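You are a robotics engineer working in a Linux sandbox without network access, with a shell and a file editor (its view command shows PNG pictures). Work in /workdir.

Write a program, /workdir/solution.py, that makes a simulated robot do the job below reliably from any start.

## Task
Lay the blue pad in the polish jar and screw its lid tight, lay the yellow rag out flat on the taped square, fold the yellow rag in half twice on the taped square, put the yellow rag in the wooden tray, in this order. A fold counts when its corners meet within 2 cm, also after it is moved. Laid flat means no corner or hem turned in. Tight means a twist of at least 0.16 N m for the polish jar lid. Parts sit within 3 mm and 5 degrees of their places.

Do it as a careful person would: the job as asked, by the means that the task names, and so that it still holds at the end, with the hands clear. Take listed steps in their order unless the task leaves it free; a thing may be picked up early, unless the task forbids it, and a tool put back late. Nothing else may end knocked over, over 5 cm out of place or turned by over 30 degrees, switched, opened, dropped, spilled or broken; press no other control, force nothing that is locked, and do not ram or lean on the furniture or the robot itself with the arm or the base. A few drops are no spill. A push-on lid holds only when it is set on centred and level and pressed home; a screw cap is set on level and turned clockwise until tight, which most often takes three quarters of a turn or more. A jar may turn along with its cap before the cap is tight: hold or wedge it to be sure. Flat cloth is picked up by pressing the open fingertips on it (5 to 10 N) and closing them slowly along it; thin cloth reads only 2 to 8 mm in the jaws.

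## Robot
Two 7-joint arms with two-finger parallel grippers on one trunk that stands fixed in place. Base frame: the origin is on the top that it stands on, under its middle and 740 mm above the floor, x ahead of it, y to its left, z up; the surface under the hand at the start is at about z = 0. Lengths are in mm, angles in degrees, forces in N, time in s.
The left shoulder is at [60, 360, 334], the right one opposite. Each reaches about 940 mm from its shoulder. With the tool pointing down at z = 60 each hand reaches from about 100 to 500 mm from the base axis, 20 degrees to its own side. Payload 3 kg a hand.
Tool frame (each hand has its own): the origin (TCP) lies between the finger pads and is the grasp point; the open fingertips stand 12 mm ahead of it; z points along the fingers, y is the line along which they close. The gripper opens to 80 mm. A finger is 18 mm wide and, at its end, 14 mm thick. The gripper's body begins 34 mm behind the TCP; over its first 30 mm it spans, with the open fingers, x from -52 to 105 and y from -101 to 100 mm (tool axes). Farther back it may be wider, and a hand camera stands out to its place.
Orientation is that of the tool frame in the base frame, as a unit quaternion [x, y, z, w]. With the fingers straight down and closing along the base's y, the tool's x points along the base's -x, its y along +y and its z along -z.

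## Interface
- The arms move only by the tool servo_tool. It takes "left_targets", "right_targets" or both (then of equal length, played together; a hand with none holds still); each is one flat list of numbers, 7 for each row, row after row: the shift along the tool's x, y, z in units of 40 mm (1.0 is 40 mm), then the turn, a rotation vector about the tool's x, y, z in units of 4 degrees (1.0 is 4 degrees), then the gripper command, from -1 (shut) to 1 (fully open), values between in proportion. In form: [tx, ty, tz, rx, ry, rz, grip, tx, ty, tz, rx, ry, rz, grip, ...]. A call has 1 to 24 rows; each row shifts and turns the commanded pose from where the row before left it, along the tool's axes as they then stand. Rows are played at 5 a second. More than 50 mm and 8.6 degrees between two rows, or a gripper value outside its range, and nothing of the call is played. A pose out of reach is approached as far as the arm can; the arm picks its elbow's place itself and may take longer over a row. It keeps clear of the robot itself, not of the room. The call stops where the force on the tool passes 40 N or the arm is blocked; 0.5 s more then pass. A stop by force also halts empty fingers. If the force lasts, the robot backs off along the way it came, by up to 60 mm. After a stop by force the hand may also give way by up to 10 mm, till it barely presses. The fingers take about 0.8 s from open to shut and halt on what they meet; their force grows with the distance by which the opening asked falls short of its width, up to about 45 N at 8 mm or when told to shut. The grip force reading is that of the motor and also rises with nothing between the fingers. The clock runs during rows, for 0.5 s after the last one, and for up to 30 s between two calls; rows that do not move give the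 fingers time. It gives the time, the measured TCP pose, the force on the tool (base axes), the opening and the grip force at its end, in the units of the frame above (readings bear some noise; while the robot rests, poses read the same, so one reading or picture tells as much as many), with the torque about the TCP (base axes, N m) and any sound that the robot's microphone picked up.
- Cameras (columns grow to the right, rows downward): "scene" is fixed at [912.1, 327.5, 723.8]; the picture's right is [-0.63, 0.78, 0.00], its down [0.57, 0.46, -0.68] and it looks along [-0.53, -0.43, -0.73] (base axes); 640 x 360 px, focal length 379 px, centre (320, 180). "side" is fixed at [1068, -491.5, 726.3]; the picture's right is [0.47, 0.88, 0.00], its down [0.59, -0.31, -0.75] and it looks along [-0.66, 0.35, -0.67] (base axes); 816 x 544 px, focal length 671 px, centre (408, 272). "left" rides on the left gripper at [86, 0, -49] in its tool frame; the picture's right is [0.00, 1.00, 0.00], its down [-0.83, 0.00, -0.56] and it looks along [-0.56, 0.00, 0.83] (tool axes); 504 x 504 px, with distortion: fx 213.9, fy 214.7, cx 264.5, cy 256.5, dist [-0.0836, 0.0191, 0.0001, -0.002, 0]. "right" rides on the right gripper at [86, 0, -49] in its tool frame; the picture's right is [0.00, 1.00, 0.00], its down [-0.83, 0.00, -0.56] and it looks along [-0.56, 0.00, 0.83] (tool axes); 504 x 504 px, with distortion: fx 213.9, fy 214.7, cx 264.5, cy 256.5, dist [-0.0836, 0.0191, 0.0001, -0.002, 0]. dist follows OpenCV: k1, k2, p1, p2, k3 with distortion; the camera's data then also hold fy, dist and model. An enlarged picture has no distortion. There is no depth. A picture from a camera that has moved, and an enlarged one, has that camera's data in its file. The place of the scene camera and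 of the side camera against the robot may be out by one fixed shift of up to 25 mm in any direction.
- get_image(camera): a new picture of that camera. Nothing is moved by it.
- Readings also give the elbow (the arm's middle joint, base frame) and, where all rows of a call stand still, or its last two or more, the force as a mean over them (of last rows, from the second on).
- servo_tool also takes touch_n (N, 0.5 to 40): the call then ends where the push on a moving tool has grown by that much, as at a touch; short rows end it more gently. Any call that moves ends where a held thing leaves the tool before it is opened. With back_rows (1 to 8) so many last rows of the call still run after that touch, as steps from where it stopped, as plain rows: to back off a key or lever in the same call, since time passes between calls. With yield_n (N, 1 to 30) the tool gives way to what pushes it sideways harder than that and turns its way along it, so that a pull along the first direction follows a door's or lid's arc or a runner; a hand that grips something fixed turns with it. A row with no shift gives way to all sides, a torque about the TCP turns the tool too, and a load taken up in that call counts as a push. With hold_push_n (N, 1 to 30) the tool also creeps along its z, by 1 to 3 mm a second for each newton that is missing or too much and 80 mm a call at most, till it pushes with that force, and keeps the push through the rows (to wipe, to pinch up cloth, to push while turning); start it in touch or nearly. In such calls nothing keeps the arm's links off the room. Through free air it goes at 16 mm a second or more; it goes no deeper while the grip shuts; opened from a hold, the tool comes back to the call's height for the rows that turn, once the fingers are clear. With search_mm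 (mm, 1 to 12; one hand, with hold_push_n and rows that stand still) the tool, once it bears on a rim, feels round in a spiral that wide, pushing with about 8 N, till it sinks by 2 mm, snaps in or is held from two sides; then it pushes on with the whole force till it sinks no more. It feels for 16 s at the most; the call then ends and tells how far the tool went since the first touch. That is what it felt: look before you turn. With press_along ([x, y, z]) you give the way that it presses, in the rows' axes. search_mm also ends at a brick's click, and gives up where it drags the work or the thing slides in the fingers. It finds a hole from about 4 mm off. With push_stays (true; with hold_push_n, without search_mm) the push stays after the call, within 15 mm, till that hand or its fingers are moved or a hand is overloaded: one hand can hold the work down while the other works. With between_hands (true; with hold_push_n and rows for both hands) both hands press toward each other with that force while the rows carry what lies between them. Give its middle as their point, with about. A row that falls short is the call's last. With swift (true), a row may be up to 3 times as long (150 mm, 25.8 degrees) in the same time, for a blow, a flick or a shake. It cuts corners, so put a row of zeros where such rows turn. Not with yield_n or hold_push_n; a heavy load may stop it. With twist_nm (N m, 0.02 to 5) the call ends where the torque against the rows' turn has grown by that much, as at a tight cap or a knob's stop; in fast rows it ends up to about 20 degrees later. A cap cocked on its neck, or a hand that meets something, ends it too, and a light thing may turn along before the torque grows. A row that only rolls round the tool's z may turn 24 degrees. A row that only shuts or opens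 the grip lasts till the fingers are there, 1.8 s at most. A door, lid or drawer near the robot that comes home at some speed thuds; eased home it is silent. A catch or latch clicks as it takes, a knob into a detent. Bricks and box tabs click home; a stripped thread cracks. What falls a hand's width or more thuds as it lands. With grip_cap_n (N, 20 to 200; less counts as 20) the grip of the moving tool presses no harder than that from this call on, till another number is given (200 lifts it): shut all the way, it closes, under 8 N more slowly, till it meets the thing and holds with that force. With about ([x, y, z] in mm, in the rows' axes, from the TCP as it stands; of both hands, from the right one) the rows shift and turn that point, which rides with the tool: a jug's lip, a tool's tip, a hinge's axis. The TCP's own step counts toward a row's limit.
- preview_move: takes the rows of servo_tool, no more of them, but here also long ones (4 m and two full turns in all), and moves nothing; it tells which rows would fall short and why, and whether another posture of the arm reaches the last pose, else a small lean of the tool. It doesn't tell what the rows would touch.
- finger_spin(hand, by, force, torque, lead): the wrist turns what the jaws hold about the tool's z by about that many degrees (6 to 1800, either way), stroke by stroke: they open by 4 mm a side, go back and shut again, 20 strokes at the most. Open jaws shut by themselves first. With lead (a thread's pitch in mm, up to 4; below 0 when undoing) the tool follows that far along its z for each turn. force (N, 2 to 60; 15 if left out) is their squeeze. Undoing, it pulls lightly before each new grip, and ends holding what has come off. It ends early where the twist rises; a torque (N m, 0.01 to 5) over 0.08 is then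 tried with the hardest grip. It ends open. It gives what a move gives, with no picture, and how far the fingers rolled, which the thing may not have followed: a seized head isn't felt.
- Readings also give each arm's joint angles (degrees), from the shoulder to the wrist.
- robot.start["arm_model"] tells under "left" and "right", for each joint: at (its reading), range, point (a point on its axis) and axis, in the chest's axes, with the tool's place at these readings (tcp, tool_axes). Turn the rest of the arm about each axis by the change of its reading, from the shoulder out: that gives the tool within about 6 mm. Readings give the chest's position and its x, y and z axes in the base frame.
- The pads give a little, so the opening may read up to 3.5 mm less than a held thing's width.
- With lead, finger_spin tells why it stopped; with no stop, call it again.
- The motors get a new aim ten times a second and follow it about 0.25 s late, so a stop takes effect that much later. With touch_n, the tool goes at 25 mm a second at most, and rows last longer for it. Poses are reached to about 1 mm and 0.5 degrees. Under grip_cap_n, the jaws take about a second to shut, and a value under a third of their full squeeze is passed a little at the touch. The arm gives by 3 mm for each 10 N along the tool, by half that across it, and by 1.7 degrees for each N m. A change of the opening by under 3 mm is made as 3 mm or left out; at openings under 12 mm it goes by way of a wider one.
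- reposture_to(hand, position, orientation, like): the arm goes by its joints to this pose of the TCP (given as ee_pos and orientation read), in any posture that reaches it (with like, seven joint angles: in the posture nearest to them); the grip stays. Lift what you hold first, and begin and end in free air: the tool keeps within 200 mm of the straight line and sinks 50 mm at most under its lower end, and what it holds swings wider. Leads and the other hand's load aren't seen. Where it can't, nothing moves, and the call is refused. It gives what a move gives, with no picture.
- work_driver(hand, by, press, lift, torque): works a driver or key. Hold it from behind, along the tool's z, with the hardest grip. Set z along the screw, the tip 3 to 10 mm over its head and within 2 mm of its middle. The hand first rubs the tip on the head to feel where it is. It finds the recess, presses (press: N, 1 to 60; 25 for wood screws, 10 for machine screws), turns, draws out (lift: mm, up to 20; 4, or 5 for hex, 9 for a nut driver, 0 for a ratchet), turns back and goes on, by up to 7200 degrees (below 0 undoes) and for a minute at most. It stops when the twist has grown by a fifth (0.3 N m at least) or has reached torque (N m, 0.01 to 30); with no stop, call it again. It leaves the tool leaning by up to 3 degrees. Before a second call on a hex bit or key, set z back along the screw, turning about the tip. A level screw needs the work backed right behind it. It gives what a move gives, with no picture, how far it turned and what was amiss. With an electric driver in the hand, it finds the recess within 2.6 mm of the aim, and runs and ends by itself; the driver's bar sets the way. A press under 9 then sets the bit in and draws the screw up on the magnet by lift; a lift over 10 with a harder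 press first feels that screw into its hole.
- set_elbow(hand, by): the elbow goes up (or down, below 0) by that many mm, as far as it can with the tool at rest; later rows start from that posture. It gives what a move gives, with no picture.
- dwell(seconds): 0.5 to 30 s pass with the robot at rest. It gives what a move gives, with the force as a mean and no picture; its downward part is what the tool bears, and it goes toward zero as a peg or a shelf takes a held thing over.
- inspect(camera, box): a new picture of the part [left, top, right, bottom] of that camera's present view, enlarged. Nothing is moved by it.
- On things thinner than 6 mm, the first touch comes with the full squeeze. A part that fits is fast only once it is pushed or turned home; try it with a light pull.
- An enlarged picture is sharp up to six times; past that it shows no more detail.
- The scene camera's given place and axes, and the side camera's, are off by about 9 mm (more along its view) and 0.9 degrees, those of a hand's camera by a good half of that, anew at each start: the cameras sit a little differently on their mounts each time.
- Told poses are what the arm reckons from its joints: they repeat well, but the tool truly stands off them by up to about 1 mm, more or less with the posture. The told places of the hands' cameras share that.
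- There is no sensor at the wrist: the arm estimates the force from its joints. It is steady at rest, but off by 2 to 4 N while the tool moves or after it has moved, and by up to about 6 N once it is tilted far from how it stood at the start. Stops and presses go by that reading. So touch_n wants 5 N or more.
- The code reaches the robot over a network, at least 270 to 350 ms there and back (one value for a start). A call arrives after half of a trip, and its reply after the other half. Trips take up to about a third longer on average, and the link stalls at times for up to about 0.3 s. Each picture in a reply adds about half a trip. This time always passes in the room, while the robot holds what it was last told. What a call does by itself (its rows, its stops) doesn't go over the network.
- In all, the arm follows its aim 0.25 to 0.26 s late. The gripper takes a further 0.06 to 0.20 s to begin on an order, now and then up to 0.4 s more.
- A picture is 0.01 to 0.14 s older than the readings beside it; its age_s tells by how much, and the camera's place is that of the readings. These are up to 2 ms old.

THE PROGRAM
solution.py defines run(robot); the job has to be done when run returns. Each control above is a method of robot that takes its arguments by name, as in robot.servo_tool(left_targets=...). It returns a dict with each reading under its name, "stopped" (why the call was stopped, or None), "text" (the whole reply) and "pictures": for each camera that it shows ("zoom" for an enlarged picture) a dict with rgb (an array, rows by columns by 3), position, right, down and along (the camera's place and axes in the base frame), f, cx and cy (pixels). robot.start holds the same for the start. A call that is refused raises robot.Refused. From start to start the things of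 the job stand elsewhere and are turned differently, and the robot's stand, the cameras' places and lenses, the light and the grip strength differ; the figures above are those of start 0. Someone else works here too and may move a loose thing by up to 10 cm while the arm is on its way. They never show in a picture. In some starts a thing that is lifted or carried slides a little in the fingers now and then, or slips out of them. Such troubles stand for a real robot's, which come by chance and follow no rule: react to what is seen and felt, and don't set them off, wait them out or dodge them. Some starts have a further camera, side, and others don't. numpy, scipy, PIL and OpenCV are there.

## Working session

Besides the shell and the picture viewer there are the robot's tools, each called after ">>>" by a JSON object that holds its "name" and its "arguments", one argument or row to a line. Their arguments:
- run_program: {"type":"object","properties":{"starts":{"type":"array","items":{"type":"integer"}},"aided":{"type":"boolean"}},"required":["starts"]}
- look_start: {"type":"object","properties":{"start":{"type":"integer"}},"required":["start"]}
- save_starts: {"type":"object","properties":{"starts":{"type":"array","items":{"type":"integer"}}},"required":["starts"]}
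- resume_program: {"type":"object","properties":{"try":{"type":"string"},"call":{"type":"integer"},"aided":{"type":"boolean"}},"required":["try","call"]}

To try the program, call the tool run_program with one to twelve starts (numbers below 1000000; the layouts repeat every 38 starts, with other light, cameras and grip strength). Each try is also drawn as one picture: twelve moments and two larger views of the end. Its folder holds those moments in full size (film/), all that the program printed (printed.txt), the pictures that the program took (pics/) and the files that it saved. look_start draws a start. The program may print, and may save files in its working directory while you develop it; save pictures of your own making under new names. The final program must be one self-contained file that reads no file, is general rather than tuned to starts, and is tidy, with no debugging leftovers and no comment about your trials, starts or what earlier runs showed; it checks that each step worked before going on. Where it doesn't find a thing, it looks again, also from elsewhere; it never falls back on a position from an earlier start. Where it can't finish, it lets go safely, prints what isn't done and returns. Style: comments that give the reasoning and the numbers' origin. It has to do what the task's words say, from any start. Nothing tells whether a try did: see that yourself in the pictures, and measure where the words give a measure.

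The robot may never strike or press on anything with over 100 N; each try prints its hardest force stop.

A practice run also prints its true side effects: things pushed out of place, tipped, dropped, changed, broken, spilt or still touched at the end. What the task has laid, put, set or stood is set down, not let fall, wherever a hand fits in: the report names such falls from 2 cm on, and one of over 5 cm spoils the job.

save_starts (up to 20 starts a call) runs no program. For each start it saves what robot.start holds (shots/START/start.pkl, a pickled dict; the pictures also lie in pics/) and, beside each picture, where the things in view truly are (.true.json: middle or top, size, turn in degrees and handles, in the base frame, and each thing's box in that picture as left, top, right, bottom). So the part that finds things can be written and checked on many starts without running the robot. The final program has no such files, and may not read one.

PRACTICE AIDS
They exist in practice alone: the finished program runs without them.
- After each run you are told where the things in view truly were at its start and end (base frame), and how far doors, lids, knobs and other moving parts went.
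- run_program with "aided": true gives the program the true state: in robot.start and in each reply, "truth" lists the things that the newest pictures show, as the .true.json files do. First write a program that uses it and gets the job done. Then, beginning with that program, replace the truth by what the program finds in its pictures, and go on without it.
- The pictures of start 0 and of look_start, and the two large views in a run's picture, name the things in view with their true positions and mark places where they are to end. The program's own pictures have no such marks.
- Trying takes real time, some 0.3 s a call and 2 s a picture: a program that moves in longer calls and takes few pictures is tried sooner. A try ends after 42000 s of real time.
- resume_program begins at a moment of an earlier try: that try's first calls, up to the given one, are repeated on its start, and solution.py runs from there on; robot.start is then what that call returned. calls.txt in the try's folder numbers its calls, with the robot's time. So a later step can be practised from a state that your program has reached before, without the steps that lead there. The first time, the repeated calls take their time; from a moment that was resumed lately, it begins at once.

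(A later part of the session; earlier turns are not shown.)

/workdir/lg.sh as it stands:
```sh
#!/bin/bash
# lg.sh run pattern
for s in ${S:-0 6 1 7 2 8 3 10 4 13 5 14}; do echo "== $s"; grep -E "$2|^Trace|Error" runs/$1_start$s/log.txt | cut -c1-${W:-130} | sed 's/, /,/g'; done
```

>>> {"name": "run_program", "arguments": {
  "starts": [0,1,2,3,4,5,6,7,8,9,11,12],
  "aided": true
}}

```text
start 0: the program ran to its end; ended at 202 s after 78 calls; force stops 1, the hardest at 40 N; side effects: none; picture: runs/035_start0/film.png
truly, at the start (base frame, mm): polish jar middle [467.0, 188.0, 38.0], turned 161.0 degrees; blue polish pad middle [542.0, 163.0, 20.0], turned 161.0 degrees; polish jar lid middle [649.0, 168.0, 16.0], turned 90.0 degrees; yellow rag middle [472.0, -135.0, 19.0], its own corners [[579.0, -167.0, 1.0], [546.0, -86.0, 1.0], [496.0, -42.0, 24.0], [334.0, -226.0, 2.0]], 29% lying open; taped square top [480.0, -140.0, 0.0], turned 90.0 degrees; wooden tray top [545.0, -499.0, 6.0], turned 83.0 degrees; polish board middle [542.0, 163.0, 6.0], turned 161.0 degrees; wooden tray middle [545.0, -499.0, 20.0], turned 83.0 degrees
truly, at the end (base frame, mm): polish jar middle [467.0, 188.0, 38.0], turned 161.0 degrees; blue polish pad middle [542.0, 163.0, 20.0], turned 161.0 degrees; polish jar lid middle [649.0, 168.0, 16.0], turned 90.0 degrees; yellow rag middle [542.0, -512.0, 10.0], its own corners [[469.0, -419.0, 7.0], [482.0, -418.0, 8.0], [477.0, -415.0, 10.0], [469.0, -414.0, 9.0]], 26% lying open; taped square top [480.0, -140.0, 0.0], turned 90.0 degrees; wooden tray top [545.0, -500.0, 6.0], turned 83.0 degrees; wooden tray middle [545.0, -500.0, 20.0], turned 83.0 degrees; polish board middle [542.0, 163.0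, 6.0], turned 161.0 degrees

start 1: the program ran to its end; ended at 191 s after 77 calls; force stops 1, the hardest at 40 N; side effects: none; picture: runs/035_start1/film.png
truly, at the start (base frame, mm): polish jar middle [427.0, 193.0, 38.0], turned 164.0 degrees; blue polish pad middle [635.0, 179.0, 15.0], turned 50.0 degrees; polish jar lid middle [605.0, 108.0, 15.0], turned 114.0 degrees; yellow rag middle [472.0, -135.0, 19.0], its own corners [[579.0, -167.0, 1.0], [546.0, -86.0, 1.0], [496.0, -42.0, 24.0], [334.0, -226.0, 2.0]], 29% lying open; taped square top [480.0, -140.0, 0.0], turned 90.0 degrees; wooden tray top [479.0, -508.0, 6.0], turned 102.0 degrees; polish board middle [504.0, 171.0, 6.0], turned 164.0 degrees; wooden tray middle [479.0, -508.0, 20.0], turned 102.0 degrees
truly, at the end (base frame, mm): polish jar middle [427.0, 193.0, 38.0], turned 164.0 degrees; blue polish pad middle [635.0, 179.0, 15.0], turned 50.0 degrees; polish jar lid middle [605.0, 108.0, 15.0], turned 114.0 degrees; yellow rag middle [485.0, -523.0, 10.0], its own corners [[391.0, -452.0, 7.0], [398.0, -449.0, 8.0], [395.0, -447.0, 9.0], [392.0, -448.0, 11.0]], 26% lying open; taped square top [480.0, -140.0, 0.0], turned 90.0 degrees; wooden tray top [480.0, -511.0, 6.0], turned 102.0 degrees; wooden tray middle [480.0, -511.0, 20.0], turned 102.0 degrees; polish board middle [504.0, 171.0, 6.0], turned 164.0 degrees

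start 2: the program ran to its end; ended at 180 s after 75 calls; force stops 2, the hardest at 40 N; side effects: none; picture: runs/035_start2/film.png
truly, at the start (base frame, mm): polish jar middle [461.0, 175.0, 38.0], turned 174.0 degrees; blue polish pad middle [541.0, 166.0, 20.0], turned 174.0 degrees; polish jar lid middle [622.0, 178.0, 19.0], turned -51.0 degrees; yellow rag middle [472.0, -135.0, 19.0], its own corners [[579.0, -167.0, 1.0], [546.0, -86.0, 1.0], [496.0, -42.0, 24.0], [334.0, -226.0, 2.0]], 29% lying open; taped square top [480.0, -140.0, 0.0], turned 90.0 degrees; wooden tray top [473.0, -491.0, 6.0], turned 90.0 degrees; polish board middle [541.0, 166.0, 6.0], turned 174.0 degrees; wooden tray middle [473.0, -491.0, 20.0], turned 90.0 degrees
truly, at the end (base frame, mm): polish jar middle [461.0, 175.0, 38.0], turned 174.0 degrees; blue polish pad middle [541.0, 166.0, 20.0], turned 174.0 degrees; polish jar lid middle [622.0, 178.0, 19.0], turned -51.0 degrees; yellow rag middle [470.0, -504.0, 10.0], its own corners [[389.0, -419.0, 7.0], [399.0, -417.0, 8.0], [393.0, -413.0, 9.0], [391.0, -412.0, 11.0]], 27% lying open; taped square top [480.0, -140.0, 0.0], turned 90.0 degrees; wooden tray top [473.0, -493.0, 6.0], turned 90.0 degrees; wooden tray middle [473.0, -493.0, 20.0], turned 90.0 degrees; polish board middle [541.0, 166.0, 6.0], turned 174.0 degrees

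start 3: the program ran to its end; ended at 200 s after 76 calls; force stops 2, the hardest at 40 N; side effects: none; picture: runs/035_start3/film.png
truly, at the start (base frame, mm): polish jar middle [451.0, 167.0, 38.0], turned 174.0 degrees; blue polish pad middle [530.0, 159.0, 20.0], turned 174.0 degrees; polish jar lid middle [632.0, 188.0, 16.0], turned -35.0 degrees; yellow rag middle [472.0, -135.0, 19.0], its own corners [[579.0, -167.0, 1.0], [546.0, -86.0, 1.0], [496.0, -42.0, 24.0], [334.0, -226.0, 2.0]], 29% lying open; taped square top [480.0, -140.0, 0.0], turned 90.0 degrees; wooden tray top [524.0, -503.0, 6.0], turned 92.0 degrees; polish board middle [530.0, 159.0, 6.0], turned 174.0 degrees; wooden tray middle [524.0, -503.0, 20.0], turned 92.0 degrees
truly, at the end (base frame, mm): polish jar middle [451.0, 167.0, 38.0], turned 174.0 degrees; blue polish pad middle [530.0, 159.0, 20.0], turned 174.0 degrees; polish jar lid middle [632.0, 188.0, 16.0], turned -35.0 degrees; yellow rag middle [523.0, -519.0, 10.0], its own corners [[441.0, -431.0, 7.0], [451.0, -429.0, 8.0], [445.0, -426.0, 9.0], [443.0, -499.0, 24.0]], 26% lying open; taped square top [480.0, -140.0, 0.0], turned 90.0 degrees; wooden tray top [525.0, -506.0, 6.0], turned 92.0 degrees; wooden tray middle [525.0, -506.0, 20.0], turned 92.0 degrees; polish board middle [530.0, 159.0, 6.0], turned 174.0 degrees

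start 4: the program ran to its end; ended at 201 s after 77 calls; force stops 1, the hardest at 40 N; side effects: none; picture: runs/035_start4/film.png
truly, at the start (base frame, mm): polish jar middle [424.0, 187.0, 38.0], turned 173.0 degrees; blue polish pad middle [504.0, 177.0, 20.0], turned 173.0 degrees; polish jar lid middle [605.0, 199.0, 17.0], turned -16.0 degrees; yellow rag middle [472.0, -135.0, 19.0], its own corners [[579.0, -167.0, 1.0], [546.0, -86.0, 1.0], [496.0, -42.0, 24.0], [334.0, -226.0, 2.0]], 29% lying open; taped square top [480.0, -140.0, 0.0], turned 90.0 degrees; wooden tray top [534.0, -507.0, 6.0], turned 85.0 degrees; polish board middle [504.0, 177.0, 6.0], turned 173.0 degrees; wooden tray middle [534.0, -507.0, 20.0], turned 85.0 degrees
truly, at the end (base frame, mm): polish jar middle [424.0, 187.0, 38.0], turned 173.0 degrees; blue polish pad middle [504.0, 177.0, 20.0], turned 173.0 degrees; polish jar lid middle [605.0, 199.0, 17.0], turned -16.0 degrees; yellow rag middle [530.0, -516.0, 10.0], its own corners [[455.0, -426.0, 7.0], [466.0, -422.0, 9.0], [459.0, -417.0, 11.0], [459.0, -419.0, 12.0]], 26% lying open; wooden tray top [534.0, -507.0, 6.0], turned 85.0 degrees; wooden tray middle [534.0, -507.0, 20.0], turned 85.0 degrees; polish board middle [504.0, 177.0, 6.0], turned 173.0 degrees

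start 5: the program ran to its end; ended at 197 s after 76 calls; force stops 2, the hardest at 40 N; side effects: none; picture: runs/035_start5/film.png
truly, at the start (base frame, mm): polish jar middle [460.0, 180.0, 38.0], turned 164.0 degrees; blue polish pad middle [537.0, 157.0, 20.0], turned 164.0 degrees; polish jar lid middle [650.0, 158.0, 15.0], turned -65.0 degrees; yellow rag middle [472.0, -135.0, 19.0], its own corners [[579.0, -167.0, 1.0], [546.0, -86.0, 1.0], [496.0, -42.0, 24.0], [334.0, -226.0, 2.0]], 29% lying open; taped square top [480.0, -140.0, 0.0], turned 90.0 degrees; wooden tray top [474.0, -490.0, 6.0], turned 93.0 degrees; polish board middle [537.0, 157.0, 6.0], turned 164.0 degrees; wooden tray middle [474.0, -490.0, 20.0], turned 93.0 degrees
truly, at the end (base frame, mm): polish jar middle [460.0, 180.0, 38.0], turned 164.0 degrees; blue polish pad middle [537.0, 157.0, 20.0], turned 164.0 degrees; polish jar lid middle [650.0, 158.0, 15.0], turned -65.0 degrees; yellow rag middle [475.0, -507.0, 10.0], its own corners [[389.0, -422.0, 7.0], [398.0, -421.0, 8.0], [393.0, -418.0, 10.0], [395.0, -491.0, 21.0]], 26% lying open; taped square top [480.0, -140.0, 0.0], turned 90.0 degrees; wooden tray top [474.0, -493.0, 6.0], turned 93.0 degrees; wooden tray middle [474.0, -493.0, 20.0], turned 93.0 degrees; polish board middle [537.0, 157.0, 6.0], turned 164.0 degrees

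start 6: the program ran to its end; ended at 201 s after 75 calls; force stops 2, the hardest at 40 N; side effects: none; picture: runs/035_start6/film.png
truly, at the start (base frame, mm): polish jar middle [465.0, 148.0, 38.0], turned -163.0 degrees; blue polish pad middle [541.0, 171.0, 20.0], turned -163.0 degrees; polish jar lid middle [646.0, 196.0, 19.0], turned 62.0 degrees; yellow rag middle [472.0, -135.0, 19.0], its own corners [[579.0, -167.0, 1.0], [546.0, -86.0, 1.0], [496.0, -42.0, 24.0], [334.0, -226.0, 2.0]], 29% lying open; taped square top [480.0, -140.0, 0.0], turned 90.0 degrees; wooden tray top [526.0, -499.0, 6.0], turned 98.0 degrees; polish board middle [541.0, 171.0, 6.0], turned -163.0 degrees; wooden tray middle [526.0, -499.0, 20.0], turned 98.0 degrees
truly, at the end (base frame, mm): polish jar middle [465.0, 148.0, 38.0], turned -163.0 degrees; blue polish pad middle [541.0, 171.0, 20.0], turned -163.0 degrees; polish jar lid middle [646.0, 196.0, 19.0], turned 62.0 degrees; yellow rag middle [526.0, -506.0, 10.0], its own corners [[433.0, -434.0, 7.0], [442.0, -430.0, 8.0], [436.0, -428.0, 9.0], [432.0, -428.0, 11.0]], 26% lying open; taped square top [480.0, -140.0, 0.0], turned 90.0 degrees; wooden tray top [526.0, -499.0, 6.0], turned 98.0 degrees; wooden tray middle [526.0, -499.0, 20.0], turned 98.0 degrees; polish board middle [541.0, 171.0, 6.0], turned -163.0 degrees

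start 7: the program ran to its end; ended at 66 s after 24 calls; force stops 0; side effects: none; picture: runs/035_start7/film.png
truly, at the start (base frame, mm): polish jar middle [433.0, 179.0, 38.0], turned 180.0 degrees; blue polish pad middle [513.0, 178.0, 20.0], turned 180.0 degrees; polish jar lid middle [633.0, 178.0, 18.0], turned -163.0 degrees; yellow rag middle [472.0, -135.0, 19.0], its own corners [[579.0, -167.0, 1.0], [546.0, -86.0, 1.0], [496.0, -42.0, 24.0], [334.0, -226.0, 2.0]], 29% lying open; taped square top [480.0, -140.0, 0.0], turned 90.0 degrees; wooden tray top [570.0, -493.0, 6.0], turned 87.0 degrees; polish board middle [513.0, 178.0, 6.0], turned 180.0 degrees; wooden tray middle [570.0, -493.0, 20.0], turned 87.0 degrees
truly, at the end (base frame, mm): polish jar middle [433.0, 179.0, 38.0], turned 180.0 degrees; blue polish pad middle [513.0, 178.0, 20.0], turned 180.0 degrees; polish jar lid middle [633.0, 178.0, 18.0], turned -163.0 degrees; yellow rag middle [517.0, -307.0, 17.0], its own corners [[639.0, -285.0, 1.0], [601.0, -370.0, 1.0], [578.0, -295.0, 5.0], [297.0, -326.0, 1.0]], 30% lying open; taped square top [480.0, -140.0, 0.0], turned 90.0 degrees; wooden tray top [570.0, -493.0, 6.0], turned 87.0 degrees; polish board middle [513.0, 178.0, 6.0], turned 180.0 degrees

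start 8: the program ran to its end; ended at 199 s after 80 calls; force stops 0; side effects: none; picture: runs/035_start8/film.png
truly, at the start (base frame, mm): polish jar middle [427.0, 191.0, 38.0], turned 173.0 degrees; blue polish pad middle [506.0, 181.0, 20.0], turned 173.0 degrees; polish jar lid middle [618.0, 124.0, 14.0], turned 142.0 degrees; yellow rag middle [472.0, -135.0, 19.0], its own corners [[579.0, -167.0, 1.0], [546.0, -86.0, 1.0], [496.0, -42.0, 24.0], [334.0, -226.0, 2.0]], 29% lying open; taped square top [480.0, -140.0, 0.0], turned 90.0 degrees; wooden tray top [561.0, -490.0, 6.0], turned 86.0 degrees; polish board middle [506.0, 181.0, 6.0], turned 173.0 degrees; wooden tray middle [561.0, -490.0, 20.0], turned 86.0 degrees
truly, at the end (base frame, mm): polish jar middle [427.0, 191.0, 38.0], turned 173.0 degrees; blue polish pad middle [506.0, 181.0, 20.0], turned 173.0 degrees; polish jar lid middle [618.0, 124.0, 14.0], turned 142.0 degrees; yellow rag middle [503.0, -396.0, 20.0], its own corners [[618.0, -558.0, 7.0], [622.0, -423.0, 34.0], [370.0, -287.0, 4.0], [390.0, -331.0, 1.0]], 41% lying open; taped square top [480.0, -140.0, 0.0], turned 90.0 degrees; wooden tray top [561.0, -495.0, 6.0], turned 86.0 degrees; wooden tray middle [561.0, -495.0, 20.0], turned 86.0 degrees; polish board middle [506.0, 181.0, 6.0], turned 173.0 degrees

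start 9: the program ran to its end; ended at 207 s after 75 calls; force stops 2, the hardest at 40 N; side effects: none; picture: runs/035_start9/film.png
truly, at the start (base frame, mm): polish jar middle [483.0, 136.0, 38.0], turned 166.0 degrees; blue polish pad middle [561.0, 116.0, 20.0], turned 166.0 degrees; polish jar lid middle [617.0, 62.0, 19.0], turned -118.0 degrees; yellow rag middle [472.0, -185.0, 19.0], its own corners [[579.0, -217.0, 1.0], [546.0, -136.0, 1.0], [496.0, -92.0, 24.0], [334.0, -276.0, 2.0]], 29% lying open; taped square top [480.0, -190.0, 0.0], turned 90.0 degrees; wooden tray top [489.0, -533.0, 6.0], turned 89.0 degrees; polish board middle [561.0, 116.0, 6.0], turned 166.0 degrees; wooden tray middle [489.0, -533.0, 20.0], turned 89.0 degrees
truly, at the end (base frame, mm): polish jar middle [483.0, 136.0, 38.0], turned 166.0 degrees; blue polish pad middle [561.0, 116.0, 20.0], turned 166.0 degrees; polish jar lid middle [617.0, 62.0, 19.0], turned -118.0 degrees; yellow rag middle [491.0, -549.0, 10.0], its own corners [[414.0, -460.0, 7.0], [422.0, -458.0, 10.0], [417.0, -454.0, 14.0], [415.0, -455.0, 16.0]], 26% lying open; wooden tray top [489.0, -536.0, 6.0], turned 89.0 degrees; wooden tray middle [489.0, -536.0, 20.0], turned 89.0 degrees; polish board middle [561.0, 116.0, 6.0], turned 166.0 degrees

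start 11: the program ran to its end; ended at 70 s after 24 calls; force stops 0; side effects: none; picture: runs/035_start11/film.png
truly, at the start (base frame, mm): polish jar middle [447.0, 170.0, 38.0], turned 173.0 degrees; blue polish pad middle [527.0, 161.0, 20.0], turned 173.0 degrees; polish jar lid middle [599.0, 118.0, 19.0], turned 31.0 degrees; yellow rag middle [422.0, -135.0, 19.0], its own corners [[529.0, -167.0, 1.0], [496.0, -86.0, 1.0], [446.0, -42.0, 24.0], [284.0, -226.0, 2.0]], 29% lying open; taped square top [430.0, -140.0, 0.0], turned 90.0 degrees; wooden tray top [515.0, -494.0, 6.0], turned 86.0 degrees; polish board middle [527.0, 161.0, 6.0], turned 173.0 degrees; wooden tray middle [515.0, -494.0, 20.0], turned 86.0 degrees
truly, at the end (base frame, mm): polish jar middle [447.0, 170.0, 38.0], turned 173.0 degrees; blue polish pad middle [527.0, 161.0, 20.0], turned 173.0 degrees; polish jar lid middle [599.0, 118.0, 19.0], turned 31.0 degrees; yellow rag middle [501.0, -285.0, 11.0], its own corners [[589.0, -311.0, 2.0], [705.0, -172.0, -4.0], [539.0, -364.0, 1.0], [251.0, -300.0, 1.0]], 47% lying open; taped square top [430.0, -140.0, 0.0], turned 90.0 degrees; wooden tray top [515.0, -494.0, 6.0], turned 86.0 degrees; polish board middle [527.0, 161.0, 6.0], turned 173.0 degrees

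start 12: the program ran to its end; ended at 190 s after 78 calls; force stops 2, the hardest at 40 N; side effects: none; picture: runs/035_start12/film.png
truly, at the start (base frame, mm): polish jar middle [427.0, 194.0, 38.0], turned 166.0 degrees; blue polish pad middle [505.0, 175.0, 20.0], turned 166.0 degrees; polish jar lid middle [603.0, 127.0, 17.0], turned -44.0 degrees; yellow rag middle [422.0, -135.0, 19.0], its own corners [[529.0, -167.0, 1.0], [496.0, -86.0, 1.0], [446.0, -42.0, 24.0], [284.0, -226.0, 2.0]], 29% lying open; taped square top [430.0, -140.0, 0.0], turned 90.0 degrees; wooden tray top [465.0, -496.0, 6.0], turned 97.0 degrees; polish board middle [505.0, 175.0, 6.0], turned 166.0 degrees; wooden tray middle [465.0, -496.0, 20.0], turned 97.0 degrees
truly, at the end (base frame, mm): polish jar middle [427.0, 194.0, 38.0], turned 166.0 degrees; blue polish pad middle [505.0, 175.0, 20.0], turned 166.0 degrees; polish jar lid middle [603.0, 127.0, 17.0], turned -44.0 degrees; yellow rag middle [441.0, -418.0, 20.0], its own corners [[417.0, -540.0, 7.0], [498.0, -405.0, 7.0], [322.0, -327.0, 1.0], [354.0, -356.0, 1.0]], 40% lying open; taped square top [430.0, -140.0, 0.0], turned 90.0 degrees; wooden tray top [465.0, -500.0, 6.0], turned 97.0 degrees; wooden tray middle [465.0, -500.0, 20.0], turned 97.0 degrees; polish board middle [505.0, 175.0, 6.0], turned 166.0 degrees
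```

```bash
cd /workdir; S="0 1 2 3 4 5" W=150 ./lg.sh 035 "VAR|SEEN|true|grips|pick|taut|smooth|again|crease|  G |P3|tray|TRAY|cut"
```

```text
== 0
VAR zr=28 slack=2 w1=56 inset=9 pull=32 ins=28 zt=80
SEEN t15 [[68,63],[-148,28],[-141,-84],[97,-56]] sides [219,112,240,122] bulge [58,4,14,12] A33.2
  true [[99,-26,1],[66,55,1],[16,99,24],[-146,-86,2]] sides[70,246,252,87] top 62 open 0.29
  grips [([0,93],-158),([-130,-70],50)]
   pick l w2.8 r w2.2
    cut 39 stopped in row 24 (left hand): the force on the tool changed by as much as was asked; the commanded pose now l
  taut 293 [-1. -4. -0.] [0. 1. 0.] 2.8 2.2
SEEN t54 [[156,162],[-194,157],[-185,-163],[170,-167]] sides [350,320,355,329] bulge [6,5,3,8] A115.6
  true [[169,-169,1],[157,164,1],[-189,152,29],[-190,-160,6]] sides[347,313,359,333] top 29 open 0.93
smooth
    cut 61 stopped in row 24 (right hand): the force on the tool passed its limit at 40 N (the readings are from after th
SEEN t65 [[158,160],[-196,162],[-202,-159],[167,-170]] sides [354,321,369,330] bulge [4,5,3,8] A119.7
  true [[169,-169,1],[158,164,1],[-200,164,4],[-205,-163,1]] sides[358,327,374,333] top 14 open 0.97
smooth
SEEN t78 [[158,161],[-192,165],[-197,-161],[167,-170]] sides [350,326,364,331] bulge [4,2,3,8] A119.7
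  true [[170,-169,1],[158,163,1],[-197,167,3],[-201,-164,1]] sides[355,331,371,332] top 15 open 0.96
   pick l w2.4 r w0.0
   pick r w2.4
SEEN t121 [[182,67],[-191,63],[-186,-99],[184,-97]] sides [373,162,370,164] bulge [2,7,7,2] A63.1
  true half far[12,-9] near[6,-19] z[3,1,1,1] top 19
  crease [-4. 55.] hem [ -1. -84.] yaw 90.3 formula[-5,64][-6,-75]
  G wc3.4 | seed w3.4 31/31 f-10 n6 sk5 | guide 65/62 f-9 n8 sk3 | w4.2 87/84 f-8 n7 sk-4
SEEN t157 [[106,111],[-86,91],[-68,-69],[115,-58]] sides [193,161,183,169] bulge [11,10,4,3] A33.5
  true u[11,0,-6,3] v[-17,0,-9,-26] max 26 z[1,1,1,1] top 29
  tray [  66. -358.] -6.0 0.82 ('[65,-358]',-7.0)
  P3 w3.8 u[9,0,-4,6] v[-17,0,-8,-26] max 26 z[1,2,2,1] top 38 
  TRAY u[2,0,-2,-3] v[-13,0,-5,-13] max 13 z[7,8,10,9] top 32 [-74,-72]
== 1
VAR zr=45 slack=2 w1=52 inset=9 pull=32 ins=28 zt=80
SEEN t14 [[65,65],[-150,27],[-142,-84],[96,-56]] sides [218,111,240,125] bulge [56,5,14,12] A32.9
  true [[98,-26,1],[65,55,1],[15,99,24],[-147,-85,2]] sides[70,246,252,87] top 62 open 0.29
  grips [([0,93],-155),([-131,-70],50)]
   pick l w3.6 r w2.4
    cut 41 stopped in row 7 (left hand): the force on the tool changed by as much as was asked; the commanded pose now li
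  taut 310 [ 0. -7. -1.] [-0.  8.  1.] 2.8 2.4
SEEN t56 [[170,162],[-192,153],[-176,-168],[181,-165]] sides [362,321,357,327] bulge [8,6,2,6] A120.1
  true [[182,-168,1],[171,165,1],[-196,156,1],[-183,-161,1]] sides[367,317,365,333] top 19 open 0.96
smooth
SEEN t68 [[173,155],[-187,169],[-198,-157],[172,-170]] sides [360,326,370,325] bulge [6,2,6,5] A122.6
  true [[174,-172,1],[172,160,1],[-192,172,1],[-203,-159,1]] sides[364,331,377,332] top 7 open 0.99
smooth
    cut 75 stopped in row 24 (right hand): the force on the tool passed its limit at 40 N (the readings are from after th
SEEN t79 [[173,155],[-187,169],[-200,-156],[171,-171]] sides [360,325,371,326] bulge [6,3,6,4] A122.5
  true [[173,-172,1],[172,160,1],[-193,172,1],[-204,-159,1]] sides[365,331,377,332] top 7 open 0.99
   pick l w3.2 r w3.2
SEEN t111 [[185,62],[-188,64],[-186,-96],[182,-101]] sides [373,160,368,163] bulge [4,3,7,2] A62.8
  true half far[8,-5] near[3,-8] z[3,1,1,1] top 14
  crease [-2. 54.] hem [ -2. -84.] yaw 89.2 formula[-3,59][-4,-80]
  G wc6.4 | seed w6.4 25/26 f-8 n3 sk0 | guide 55/54 f-7 n4 sk0 | w4.8 82/80 f-6 n4 sk-3
SEEN t150 [[104,108],[-84,101],[-77,-61],[112,-60]] sides [188,162,189,168] bulge [3,2,5,4] A32.6
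  true u[7,0,-3,0] v[-8,0,-5,-10] max 10 z[1,1,2,5] top 17
  tray [   0. -368.] 12.0 0.81 ('[-2,-367]',12.0)
  P3 w4.8 u[6,0,-3,0] v[-9,0,-5,-10] max 11 z[1,1,2,6] top 35 
  TRAY u[1,0,-3,-2] v[-7,0,-3,-6] max 7 z[7,8,9,11] top 24 [-76,-69]
== 2
VAR zr=60 slack=2 w1=56 inset=7 pull=32 ins=28 zt=80
SEEN t14 [[70,62],[-150,27],[-142,-84],[95,-57]] sides [223,111,239,122] bulge [59,4,15,13] A33.0
  true [[98,-28,1],[65,53,1],[16,97,24],[-147,-86,2]] sides[70,246,252,87] top 62 open 0.29
  grips [([0,93],-156),([-131,-70],51)]
   pick l w3.1 r w2.3
    cut 39 stopped in row 24 (right hand): the force on the tool changed by as much as was asked; the commanded pose now 
  taut 295 [-1. -4.  1.] [-2.  7. -1.] 3.1 2.3
SEEN t53 [[170,168],[-193,146],[-180,-166],[184,-158]] sides [364,312,364,326] bulge [15,4,3,5] A120.8
  true [[187,-162,1],[170,169,1],[-196,159,1],[-186,-167,1]] sides[366,326,373,331] top 11 open 0.98
smooth
    cut 60 stopped in row 24 (right hand): the force on the tool passed its limit at 40 N (the readings are from after th
SEEN t64 [[168,169],[-193,150],[-182,-166],[184,-158]] sides [361,316,366,327] bulge [12,3,2,6] A121.5
  true [[187,-162,1],[170,169,1],[-194,163,1],[-188,-167,1]] sides[364,330,375,331] top 9 open 0.99
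smooth
    cut 71 stopped in row 24 (right hand): the force on the tool passed its limit at 40 N (the readings are from after th
SEEN t74 [[168,170],[-193,151],[-182,-168],[184,-158]] sides [361,319,366,328] bulge [12,3,2,6] A122.0
  true [[187,-162,1],[170,169,1],[-195,164,1],[-188,-169,1]] sides[365,333,375,331] top 9 open 0.99
   pick l w2.3 r w2.3
SEEN t102 [[186,67],[-189,63],[-182,-100],[185,-96]] sides [375,163,367,163] bulge [5,4,6,3] A63.0
  true half far[6,-10] near[1,-7] z[2,1,1,1] top 14
  crease [-1. 59.] hem [  1. -82.] yaw 90.6 formula[-3,60][-2,-79]
  G wc3.1 | seed w3.1 28/28 f-5 n1 sk2 | guide 60/59 f-4 n1 sk1 | w5.5 80/77 f-3 n2 sk-1
SEEN t136 [[105,109],[-85,102],[-76,-62],[111,-60]] sides [190,164,187,169] bulge [3,4,4,3] A32.9
  true u[9,0,-4,-1] v[-13,0,-7,-13] max 15 z[1,1,1,2] top 22
  tray [  -8. -352.] 0.0 0.87 ('[-9,-352]',0.0)
  P3 w4.3 u[8,0,-5,-3] v[-14,0,-8,-13] max 16 z[1,1,1,2] top 36 
  TRAY u[2,0,-4,-5] v[-10,0,-6,-8] max 10 z[7,8,9,11] top 26 [-74,-75]
== 3
VAR zr=28 slack=2 w1=52 inset=7 pull=36 ins=28 zt=80
SEEN t14 [[67,62],[-150,27],[-142,-83],[95,-56]] sides [220,110,239,121] bulge [58,4,14,13] A32.7
  true [[98,-28,1],[65,53,1],[15,97,24],[-147,-87,2]] sides[70,246,252,87] top 62 open 0.29
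  grips [([-2,92],-158),([-131,-69],50)]
   pick l w3.3 r w2.1
    cut 50 stopped in row 5 (right hand): the force on the tool changed by as much as was asked; the commanded pose now l
  taut 308 [-0. -4. -1.] [-1.  4. -2.] 3.0 2.1
SEEN t64 [[154,174],[-190,160],[-183,-155],[174,-153]] sides [344,315,357,328] bulge [5,3,2,6] A115.3
  true [[175,-157,1],[155,176,1],[-179,155,36],[-186,-153,4]] sides[336,310,361,334] top 36 open 0.93
smooth
    cut 71 stopped in row 24 (right hand): the force on the tool passed its limit at 40 N (the readings are from after th
SEEN t74 [[154,174],[-201,159],[-195,-153],[174,-153]] sides [355,312,369,328] bulge [6,5,3,7] A119.0
  true [[175,-157,1],[155,176,1],[-187,162,30],[-202,-156,1]] sides[344,320,377,334] top 30 open 0.97
smooth
    cut 81 stopped in row 24 (right hand): the force on the tool passed its limit at 40 N (the readings are from after th
SEEN t85 [[156,173],[-180,178],[-199,-152],[172,-155]] sides [336,331,371,328] bulge [8,16,5,7] A120.1
  true [[174,-157,1],[155,176,1],[-201,174,5],[-204,-157,1]] sides[356,331,378,334] top 12 open 0.98
   pick l w2.4 r w2.7
SEEN t119 [[180,68],[-187,64],[-183,-98],[185,-95]] sides [367,162,368,163] bulge [3,7,8,3] A62.4
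  true half far[11,-5] near[5,-9] z[3,1,1,1] top 16
  crease [-3. 57.] hem [  1. -83.] yaw 90.5 formula[-3,61][-4,-78]
  G wc3.3 | seed w3.3 26/28 f-10 n4 sk3 | guide 65/64 f-9 n6 sk1 | w4.5 84/84 f-9 n5 sk-5
SEEN t157 [[104,111],[-85,99],[-71,-66],[114,-58]] sides [189,166,185,169] bulge [4,7,3,2] A33.1
  true u[11,0,-3,3] v[-13,0,-9,-18] max 18 z[1,1,1,3] top 20
  tray [  44. -364.] 1.5 0.80 ('[43,-364]',2.0)
  P3 w4.2 u[9,0,-3,2] v[-14,0,-8,-17] max 17 z[1,1,1,3] top 38 
  TRAY u[2,0,-3,70] v[-10,0,-6,-10] max 74 z[7,8,9,24] top 50 [-76,-72]
== 4
VAR zr=45 slack=2 w1=56 inset=9 pull=36 ins=33 zt=80
SEEN t14 [[68,63],[-150,27],[-142,-84],[96,-56]] sides [221,111,240,122] bulge [58,3,14,13] A32.9
  true [[99,-26,1],[66,55,1],[16,99,24],[-146,-85,2]] sides[70,246,252,87] top 62 open 0.29
  grips [([0,93],-164),([-130,-71],49)]
   pick l w3.7 r w2.0
    cut 45 stopped in row 6 (left hand): the force on the tool changed by as much as was asked; the commanded pose now li
  taut 304 [-1. -7. -0.] [-0.  6. -1.] 3.7 2.0
SEEN t61 [[163,169],[-202,162],[-181,-160],[177,-158]] sides [365,323,358,327] bulge [7,6,3,5] A120.0
  true [[179,-159,1],[164,173,1],[-195,162,27],[-186,-154,1]] sides[360,317,365,332] top 27 open 0.95
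smooth
SEEN t74 [[161,165],[-204,161],[-198,-160],[173,-162]] sides [365,321,371,327] bulge [8,7,7,6] A123.3
  true [[175,-164,1],[164,168,1],[-205,169,5],[-201,-161,1]] sides[369,330,376,332] top 6 open 1.00
smooth
    cut 80 stopped in row 24 (right hand): the force on the tool passed its limit at 40 N (the readings are from after th
SEEN t84 [[162,165],[-204,169],[-201,-160],[173,-163]] sides [366,329,374,328] bulge [5,8,6,5] A123.4
  true [[175,-164,1],[164,168,1],[-204,171,3],[-203,-161,1]] sides[368,332,378,332] top 6 open 1.00
   pick l w2.7 r w2.4
SEEN t118 [[186,64],[-185,65],[-187,-96],[185,-99]] sides [371,161,372,163] bulge [3,2,8,3] A62.6
  true half far[6,-8] near[4,-4] z[2,1,1,2] top 13
  crease [ 0. 53.] hem [ -1. -84.] yaw 89.5 formula[-3,60][-2,-79]
  G wc3.4 | seed w3.4 31/28 f-5 n4 sk-2 | guide 69/66 f-5 n4 sk-3 | w4.8 82/79 f-5 n4 sk-3
SEEN t160 [[104,109],[-85,103],[-79,-61],[110,-61]] sides [189,164,189,170] bulge [2,2,4,3] A32.8
  true u[9,0,-10,-4] v[-13,0,-8,-11] max 19 z[1,3,3,5] top 21
  tray [  54. -366.] -4.5 0.82 ('[55,-366]',-5.0)
  P3 w4.1 u[8,0,-10,-4] v[-13,0,-9,-12] max 18 z[1,3,4,5] top 37 
  TRAY u[5,0,-4,-2] v[-11,0,-7,-7] max 11 z[7,9,11,12] top 25 [-79,-74]
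== 5
VAR zr=60 slack=2 w1=52 inset=9 pull=36 ins=33 zt=80
SEEN t16 [[69,62],[-149,29],[-142,-84],[97,-55]] sides [220,113,241,120] bulge [59,4,13,13] A33.0
  true [[99,-26,1],[66,55,1],[15,99,24],[-146,-85,2]] sides[70,246,252,87] top 62 open 0.29
  grips [([0,94],-149),([-131,-70],50)]
   pick l w2.5 r w2.0
    cut 47 stopped in row 6 (left hand): the force on the tool changed by as much as was asked; the commanded pose now li
  taut 306 [ 1. -6.  3.] [-0.  7.  0.] 2.2 2.0
SEEN t61 [[184,159],[-183,166],[-188,-155],[181,-168]] sides [367,321,369,327] bulge [11,3,3,5] A123.4
  true [[185,-167,1],[186,163,1],[-186,175,1],[-192,-158,1]] sides[372,333,377,330] top 5 open 0.99
smooth
    cut 67 stopped in row 24 (right hand): the force on the tool passed its limit at 40 N (the readings are from after th
SEEN t71 [[185,158],[-182,171],[-190,-155],[181,-168]] sides [367,326,371,326] bulge [8,2,3,4] A123.9
  true [[184,-167,1],[186,163,1],[-185,175,1],[-193,-157,1]] sides[371,332,377,330] top 5 open 0.99
smooth
    cut 78 stopped in row 24 (right hand): the force on the tool passed its limit at 40 N (the readings are from after th
SEEN t81 [[185,158],[-184,170],[-189,-157],[181,-168]] sides [369,327,370,326] bulge [8,3,3,5] A124.1
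  true [[184,-167,1],[186,163,1],[-186,174,1],[-193,-158,1]] sides[372,332,377,330] top 5 open 0.99
   pick l w2.5 r w2.5
SEEN t118 [[189,63],[-189,64],[-186,-100],[185,-101]] sides [378,164,371,164] bulge [3,2,5,3] A63.5
  true half far[7,-8] near[2,-9] z[2,1,1,2] top 14
  crease [-0. 56.] hem [ -0. -83.] yaw 89.8 formula[-3,59][-3,-80]
  G wc3.6 | seed w3.6 31/32 f-6 n1 sk1 | guide 71/70 f-5 n2 sk0 | w5.3 83/81 f-5 n3 sk-2
SEEN t155 [[107,107],[-85,101],[-74,-66],[112,-61]] sides [192,167,186,168] bulge [3,4,3,2] A33.0
  true u[8,0,-7,-5] v[-13,0,-5,-13] max 17 z[1,1,1,3] top 23
  tray [  -4. -352.] 3.0 0.83 ('[-6,-349]',3.0)
  P3 w5.0 u[8,0,-8,-5] v[-13,0,-5,-12] max 17 z[1,2,2,3] top 38 
  TRAY u[1,0,-3,70] v[-9,0,-5,-7] max 73 z[7,8,10,21] top 50 [-76,-74]
```

```bash
cd /workdir; S="6 7 8 9 11 12" W=150 ./lg.sh 035 "VAR|SEEN|true|tips|grips|pick|taut|smooth|again|crease|  G |P3|tray|TRAY|cut|Trace|Error"
```

```text
== 6
VAR zr=28 slack=6 w1=56 inset=7 pull=32 ins=33 zt=80
SEEN t14 [[69,62],[-149,28],[-141,-84],[96,-55]] sides [221,112,239,120] bulge [58,4,14,13] A32.8
  true [[98,-27,1],[65,54,1],[15,98,24],[-147,-86,2]] sides[70,246,252,87] top 62 open 0.29
  tips [([15,99],-160,105),([-141,-84],51,110),([69,62],-129,111),([96,-55],146,112),([-150,26],-18,125),([86,14],-177,126),([
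  grips [([0,93],-160),([-130,-70],51)]
   pick l w3.7 r w2.2
    cut 53 stopped in row 24 (right hand): the force on the tool changed by as much as was asked; the commanded pose now 
  taut 294 [-1. -4. -0.] [-0.  3.  1.] 3.7 2.2
SEEN t67 [[159,151],[-184,158],[-194,-156],[160,-178]] sides [343,314,355,329] bulge [8,9,4,7] A113.8
  true [[163,-179,1],[159,154,1],[-178,156,29],[-200,-152,1]] sides[338,310,364,333] top 29 open 0.92
smooth
    cut 74 stopped in row 24 (right hand): the force on the tool passed its limit at 40 N (the readings are from after th
SEEN t77 [[160,150],[-194,156],[-208,-161],[161,-178]] sides [354,317,369,328] bulge [6,9,4,6] A119.1
  true [[163,-179,1],[159,154,1],[-192,157,19],[-211,-164,1]] sides[351,322,374,333] top 19 open 0.95
smooth
    cut 83 stopped in row 24 (right hand): the force on the tool passed its limit at 40 N (the readings are from after th
SEEN t87 [[160,150],[-203,162],[-208,-163],[160,-178]] sides [363,325,368,328] bulge [5,8,2,7] A121.4
  true [[163,-179,1],[159,154,1],[-204,164,5],[-212,-165,1]] sides[363,329,375,333] top 8 open 0.97
   pick l w2.5 r w2.8
SEEN t121 [[184,65],[-190,63],[-183,-99],[183,-98]] sides [374,162,366,163] bulge [4,10,5,3] A62.9
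  true half far[12,-5] near[8,-17] z[3,1,1,1] top 18
  crease [-3. 58.] hem [ -0. -82.] yaw 90.2 formula[-5,62][-7,-77]
  G wc2.8 | seed w2.8 28/27 f-10 n7 sk8 | guide 61/58 f-10 n9 sk5 | w4.3 85/83 f-9 n7 sk-3
SEEN t156 [[105,109],[-86,91],[-68,-71],[115,-60]] sides [192,163,183,169] bulge [11,10,5,3] A33.6
  true u[11,0,-4,5] v[-13,0,-10,-24] max 24 z[1,1,1,3] top 28
  tray [  46. -358.] 9.0 0.79 ('[45,-359]',8.0)
  P3 w4.0 u[8,0,-6,4] v[-14,0,-9,-23] max 23 z[1,1,1,4] top 39 
  TRAY u[3,0,-3,-4] v[-10,0,-6,-10] max 10 z[7,8,9,11] top 26 [-80,-73]
== 7
VAR zr=45 slack=6 w1=52 inset=7 pull=32 ins=33 zt=80
SEEN t15 [[68,62],[-150,27],[-141,-84],[96,-55]] sides [221,111,239,120] bulge [59,5,13,12] A32.8
  true [[100,-28,1],[67,53,1],[17,97,24],[-145,-87,2]] sides[70,246,252,87] top 62 open 0.29
  tips [([16,96],-168,104),([-141,-84],52,111),([68,62],-127,112),([97,-53],150,112),([-150,27],-19,121),([87,12],-176,123),([
  grips [([0,92],-168),([-130,-70],52)]
   pick l w4.1 r w2.9
  taut 380 [ 0.  1. -1.] [-3.  1. -1.] 0.0 2.9
SEEN t65 [[138,-90],[-161,-161],[-181,-194],[132,-247]] sides [307,39,317,157] bulge [70,68,70,34] A36.9
  true [[160,-146,1],[122,-231,1],[99,-156,5],[-182,-187,1]] sides[79,283,344,93] top 48 open 0.30
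again
  tips [([-182,-192],12,99),([132,-247],124,103),([130,-85],-110,130),([169,-156],-174,143),([162,-196],159,149)]
Traceback (most recent call last):
AttributeError: 'NoneType' object has no attribute 'values'
== 8
VAR zr=60 slack=6 w1=56 inset=9 pull=32 ins=28 zt=80
SEEN t14 [[67,63],[-148,29],[-141,-84],[96,-55]] sides [218,113,239,122] bulge [58,4,13,12] A32.7
  true [[99,-26,1],[65,54,1],[15,98,24],[-146,-86,2]] sides[70,246,252,87] top 62 open 0.29
  tips [([16,98],-164,100),([-141,-84],51,109),([97,-53],151,112),([67,63],-123,112),([-149,27],-21,128),([85,14],-176,131),([
  grips [([0,93],-164),([-130,-70],51)]
   pick l w3.1 r w2.2
    cut 38 stopped in row 24 (left hand): the force on the tool changed by as much as was asked; the commanded pose now l
  taut 293 [ 0. -3.  0.] [-1.  3.  0.] 3.1 2.2
SEEN t53 [[168,165],[-188,176],[-187,-152],[181,-162]] sides [356,328,368,327] bulge [14,7,5,7] A118.4
  true [[185,-162,1],[167,170,1],[-176,167,28],[-191,-156,1]] sides[344,325,376,332] top 28 open 0.94
smooth
SEEN t68 [[166,166],[-184,163],[-186,-167],[182,-160]] sides [350,330,368,326] bulge [4,4,3,7] A121.4
  true [[185,-162,1],[167,169,1],[-185,165,7],[-192,-169,1]] sides[352,334,377,331] top 15 open 0.98
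smooth
SEEN t80 [[167,165],[-192,168],[-188,-168],[182,-161]] sides [359,336,370,326] bulge [4,2,3,6] A123.1
  true [[185,-162,1],[167,169,1],[-196,167,2],[-192,-170,1]] sides[363,337,377,331] top 8 open 0.98
   pick l w0.0 r w2.5
   pick l w0.0
   pick l w2.5
SEEN t124 [[188,61],[-185,68],[-187,-94],[182,-102]] sides [373,162,369,163] bulge [2,3,7,2] A62.6
  true half far[7,-11] near[3,-7] z[2,1,2,2] top 15
  crease [ 1. 55.] hem [ -2. -82.] yaw 88.8 formula[-3,61][-4,-78]
  G wc0.0 | seed w0.0 0/0 f-7 n3 sk-10 | guide 0/0 f-7 n3 sk-10 | w0.0 0/0 f-7 n3 sk-10
SEEN t149 [[181,67],[-186,67],[-186,-94],[180,-97]] sides [367,161,366,164] bulge [4,3,9,2] A61.8
  true half far[7,-9] near[3,-7] z[2,1,2,3] top 15
  tray [  82. -350.] -4.5 0.83 ('[81,-350]',-4.0)
    cut 158 reach
    cut 159 reach
    cut 161 reach
    cut 163 reach
    cut 165 reach
  P3 w1.9 half far[6,1] near[4,-7] z[3,1,2,2] top 26 
  TRAY [[139,-417,7],[142,-282,34],[-110,-147,4],[-90,-191,1]] sides[288,48,322,138] top 50 open 0.41 [-72,55]
== 9
VAR zr=28 slack=6 w1=52 inset=9 pull=36 ins=28 zt=80
SEEN t16 [[68,63],[-149,28],[-142,-84],[97,-55]] sides [220,112,241,122] bulge [56,4,13,14] A32.6
  true [[99,-27,1],[66,54,1],[16,98,24],[-146,-86,2]] sides[70,246,252,87] top 62 open 0.29
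  tips [([16,95],-170,100),([68,63],-124,106),([97,-55],146,108),([-142,-84],50,110),([86,14],-177,123),([-150,26],-18,123),([
  grips [([0,92],-170),([-131,-70],50)]
   pick l w3.4 r w2.9
    cut 51 stopped in row 24 (right hand): the force on the tool changed by as much as was asked; the commanded pose now 
  taut 294 [-2. -3.  1.] [-1.  4.  0.] 3.2 2.9
SEEN t65 [[154,169],[-184,156],[-183,-161],[172,-159]] sides [338,317,355,328] bulge [7,8,4,7] A115.4
  true [[171,-163,1],[156,170,2],[-183,157,29],[-189,-158,1]] sides[340,316,360,333] top 29 open 0.92
smooth
    cut 73 stopped in row 24 (right hand): the force on the tool passed its limit at 40 N (the readings are from after th
SEEN t77 [[158,166],[-180,175],[-204,-152],[169,-161]] sides [338,328,373,327] bulge [6,14,4,7] A120.0
  true [[170,-162,1],[159,168,2],[-192,173,23],[-207,-155,1]] sides[352,329,377,330] top 23 open 0.96
smooth
    cut 83 stopped in row 24 (right hand): the force on the tool passed its limit at 40 N (the readings are from after th
SEEN t87 [[158,166],[-177,178],[-204,-153],[169,-161]] sides [335,332,373,327] bulge [7,17,4,7] A120.5
  true [[170,-162,1],[159,168,2],[-199,177,7],[-207,-156,1]] sides[358,333,377,330] top 13 open 0.97
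   pick l w2.7 r w2.9
SEEN t120 [[183,66],[-187,63],[-183,-101],[186,-97]] sides [370,164,369,163] bulge [3,7,7,3] A62.8
  true half far[10,-5] near[6,-10] z[3,1,3,3] top 15
  crease [-2. 55.] hem [  1. -84.] yaw 90.6 formula[-3,59][-3,-80]
  G wc5.9 | seed w5.9 24/23 f-8 n5 sk6 | guide 57/55 f-8 n6 sk3 | w4.4 81/80 f-7 n4 sk-1
SEEN t162 [[103,109],[-85,100],[-74,-67],[112,-61]] sides [188,167,186,170] bulge [2,5,2,4] A32.9
  true u[8,0,-7,-1] v[-11,0,-7,-13] max 16 z[1,3,6,7] top 21
  tray [  10. -344.] 0.0 0.85 ('[8,-343]',-1.0)
  P3 w4.6 u[7,0,-6,-2] v[-12,0,-7,-13] max 15 z[1,3,6,7] top 36 
  TRAY u[2,0,-4,-3] v[-8,0,-5,-7] max 10 z[7,10,14,16] top 23 [-76,-69]
== 11
VAR zr=45 slack=6 w1=56 inset=7 pull=36 ins=28 zt=80
SEEN t14 [[67,63],[-149,29],[-143,-84],[96,-56]] sides [219,113,241,122] bulge [58,3,14,12] A33.2
  true [[100,-27,1],[67,54,1],[17,98,24],[-145,-87,2]] sides[70,246,252,87] top 62 open 0.29
  tips [([15,100],-157,105),([-143,-84],48,109),([97,-54],149,112),([67,63],-124,112),([-150,27],-21,126),([86,14],-175,128),(
  grips [([0,93],-157),([-131,-71],48)]
   pick l w3.8 r w2.2
  taut 381 [0. 1. 0.] [1. 1. 0.] 0.0 2.2
SEEN t69 [[265,-34],[-175,-159],[-171,-171],[195,-246]] sides [457,13,374,223] bulge [69,2,69,69] A56.3
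  true [[160,-171,2],[276,-32,-4],[111,-224,1],[-178,-161,1]] sides[254,295,338,181] top 40 open 0.47
again
  tips [([266,-35],-141,82),([-175,-165],8,84),([194,-247],126,112),([-146,-132],-64,124),([-23,-238],86,147)]
Traceback (most recent call last):
AttributeError: 'NoneType' object has no attribute 'values'
== 12
VAR zr=60 slack=6 w1=52 inset=7 pull=36 ins=28 zt=80
SEEN t14 [[69,61],[-148,28],[-141,-84],[96,-56]] sides [219,112,239,120] bulge [59,4,14,12] A32.7
  true [[99,-27,1],[66,54,1],[16,98,24],[-146,-86,2]] sides[70,246,252,87] top 62 open 0.29
  tips [([15,100],-156,102),([66,63],-118,108),([97,-54],150,108),([-141,-84],50,112),([-149,26],-19,126),([86,13],-177,128),(
  grips [([0,93],-156),([-130,-70],50)]
   pick l w3.6 r w2.3
    cut 55 stopped in row 6 (right hand): the force on the tool changed by as much as was asked; the commanded pose now l
  taut 306 [ 0. -6.  1.] [-1.  5. -1.] 4.2 2.3
SEEN t69 [[171,151],[-193,172],[-192,-157],[163,-174]] sides [365,329,355,325] bulge [6,8,2,5] A119.2
  true [[165,-177,1],[172,155,1],[-195,170,9],[-194,-154,1]] sides[367,324,360,332] top 19 open 0.97
smooth
    cut 75 stopped in row 24 (left hand): the force on the tool passed its limit at 40 N (the readings are from after the
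SEEN t79 [[170,152],[-191,172],[-205,-156],[162,-175]] sides [362,328,367,327] bulge [6,5,3,6] A122.1
  true [[165,-177,1],[172,155,1],[-196,174,1],[-208,-159,1]] sides[368,333,373,332] top 8 open 0.99
smooth
    cut 85 stopped in row 24 (right hand): the force on the tool passed its limit at 40 N (the readings are from after th
SEEN t89 [[171,150],[-189,171],[-205,-155],[162,-175]] sides [361,326,368,325] bulge [7,4,5,6] A122.1
  true [[165,-177,1],[172,155,1],[-195,174,1],[-207,-159,1]] sides[367,333,372,332] top 9 open 0.99
   pick l w2.3 r w2.3
    cut 121 reach
SEEN t121 [[182,68],[-196,62],[-174,-99],[186,-98]] sides [378,162,360,166] bulge [69,70,70,2] A56.4
  true half far[7,-8] near[5,-8] z[2,1,1,1] top 14
  crease [-7. 57.] hem [  6. -82.] yaw 90.2 formula[-4,59][-3,-80]
    cut 123 reach
    cut 125 reach
    cut 126 reach
    cut 127 reach
    cut 128 reach
    cut 130 reach
    cut 132 reach
    cut 134 reach
  G wc56.0 | seed w32.0 -1/-3 f-6 n4 sk-1 | guide -1/-3 f-6 n4 sk-1 | w32.0 -1/-3 f-6 n4 sk-1
    cut 137 reach
    cut 142 stopped in row 19 (left hand): the arm was blocked (arm near the other arm); the commanded pose is now the mea
    cut 146 reach
SEEN t149 [[183,65],[-187,62],[-182,-99],[182,-97]] sides [370,161,364,162] bulge [3,4,7,2] A61.6
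  true half far[7,-8] near[5,-8] z[2,1,1,1] top 14
  tray [  36. -356.] 7.5 0.78 ('[36,-356]',7.0)
    cut 156 reach
    cut 157 reach
    cut 160 reach
  P3 w2.2 half far[6,2] near[10,-9] z[8,1,1,1] top 45 
  TRAY [[-12,-400,7],[69,-265,7],[-108,-187,1],[-76,-216,1]] sides[193,43,195,157] top 51 open 0.40 [-86,44]
    cut 187 reach
    cut 188 reach
    cut 190 reach
```

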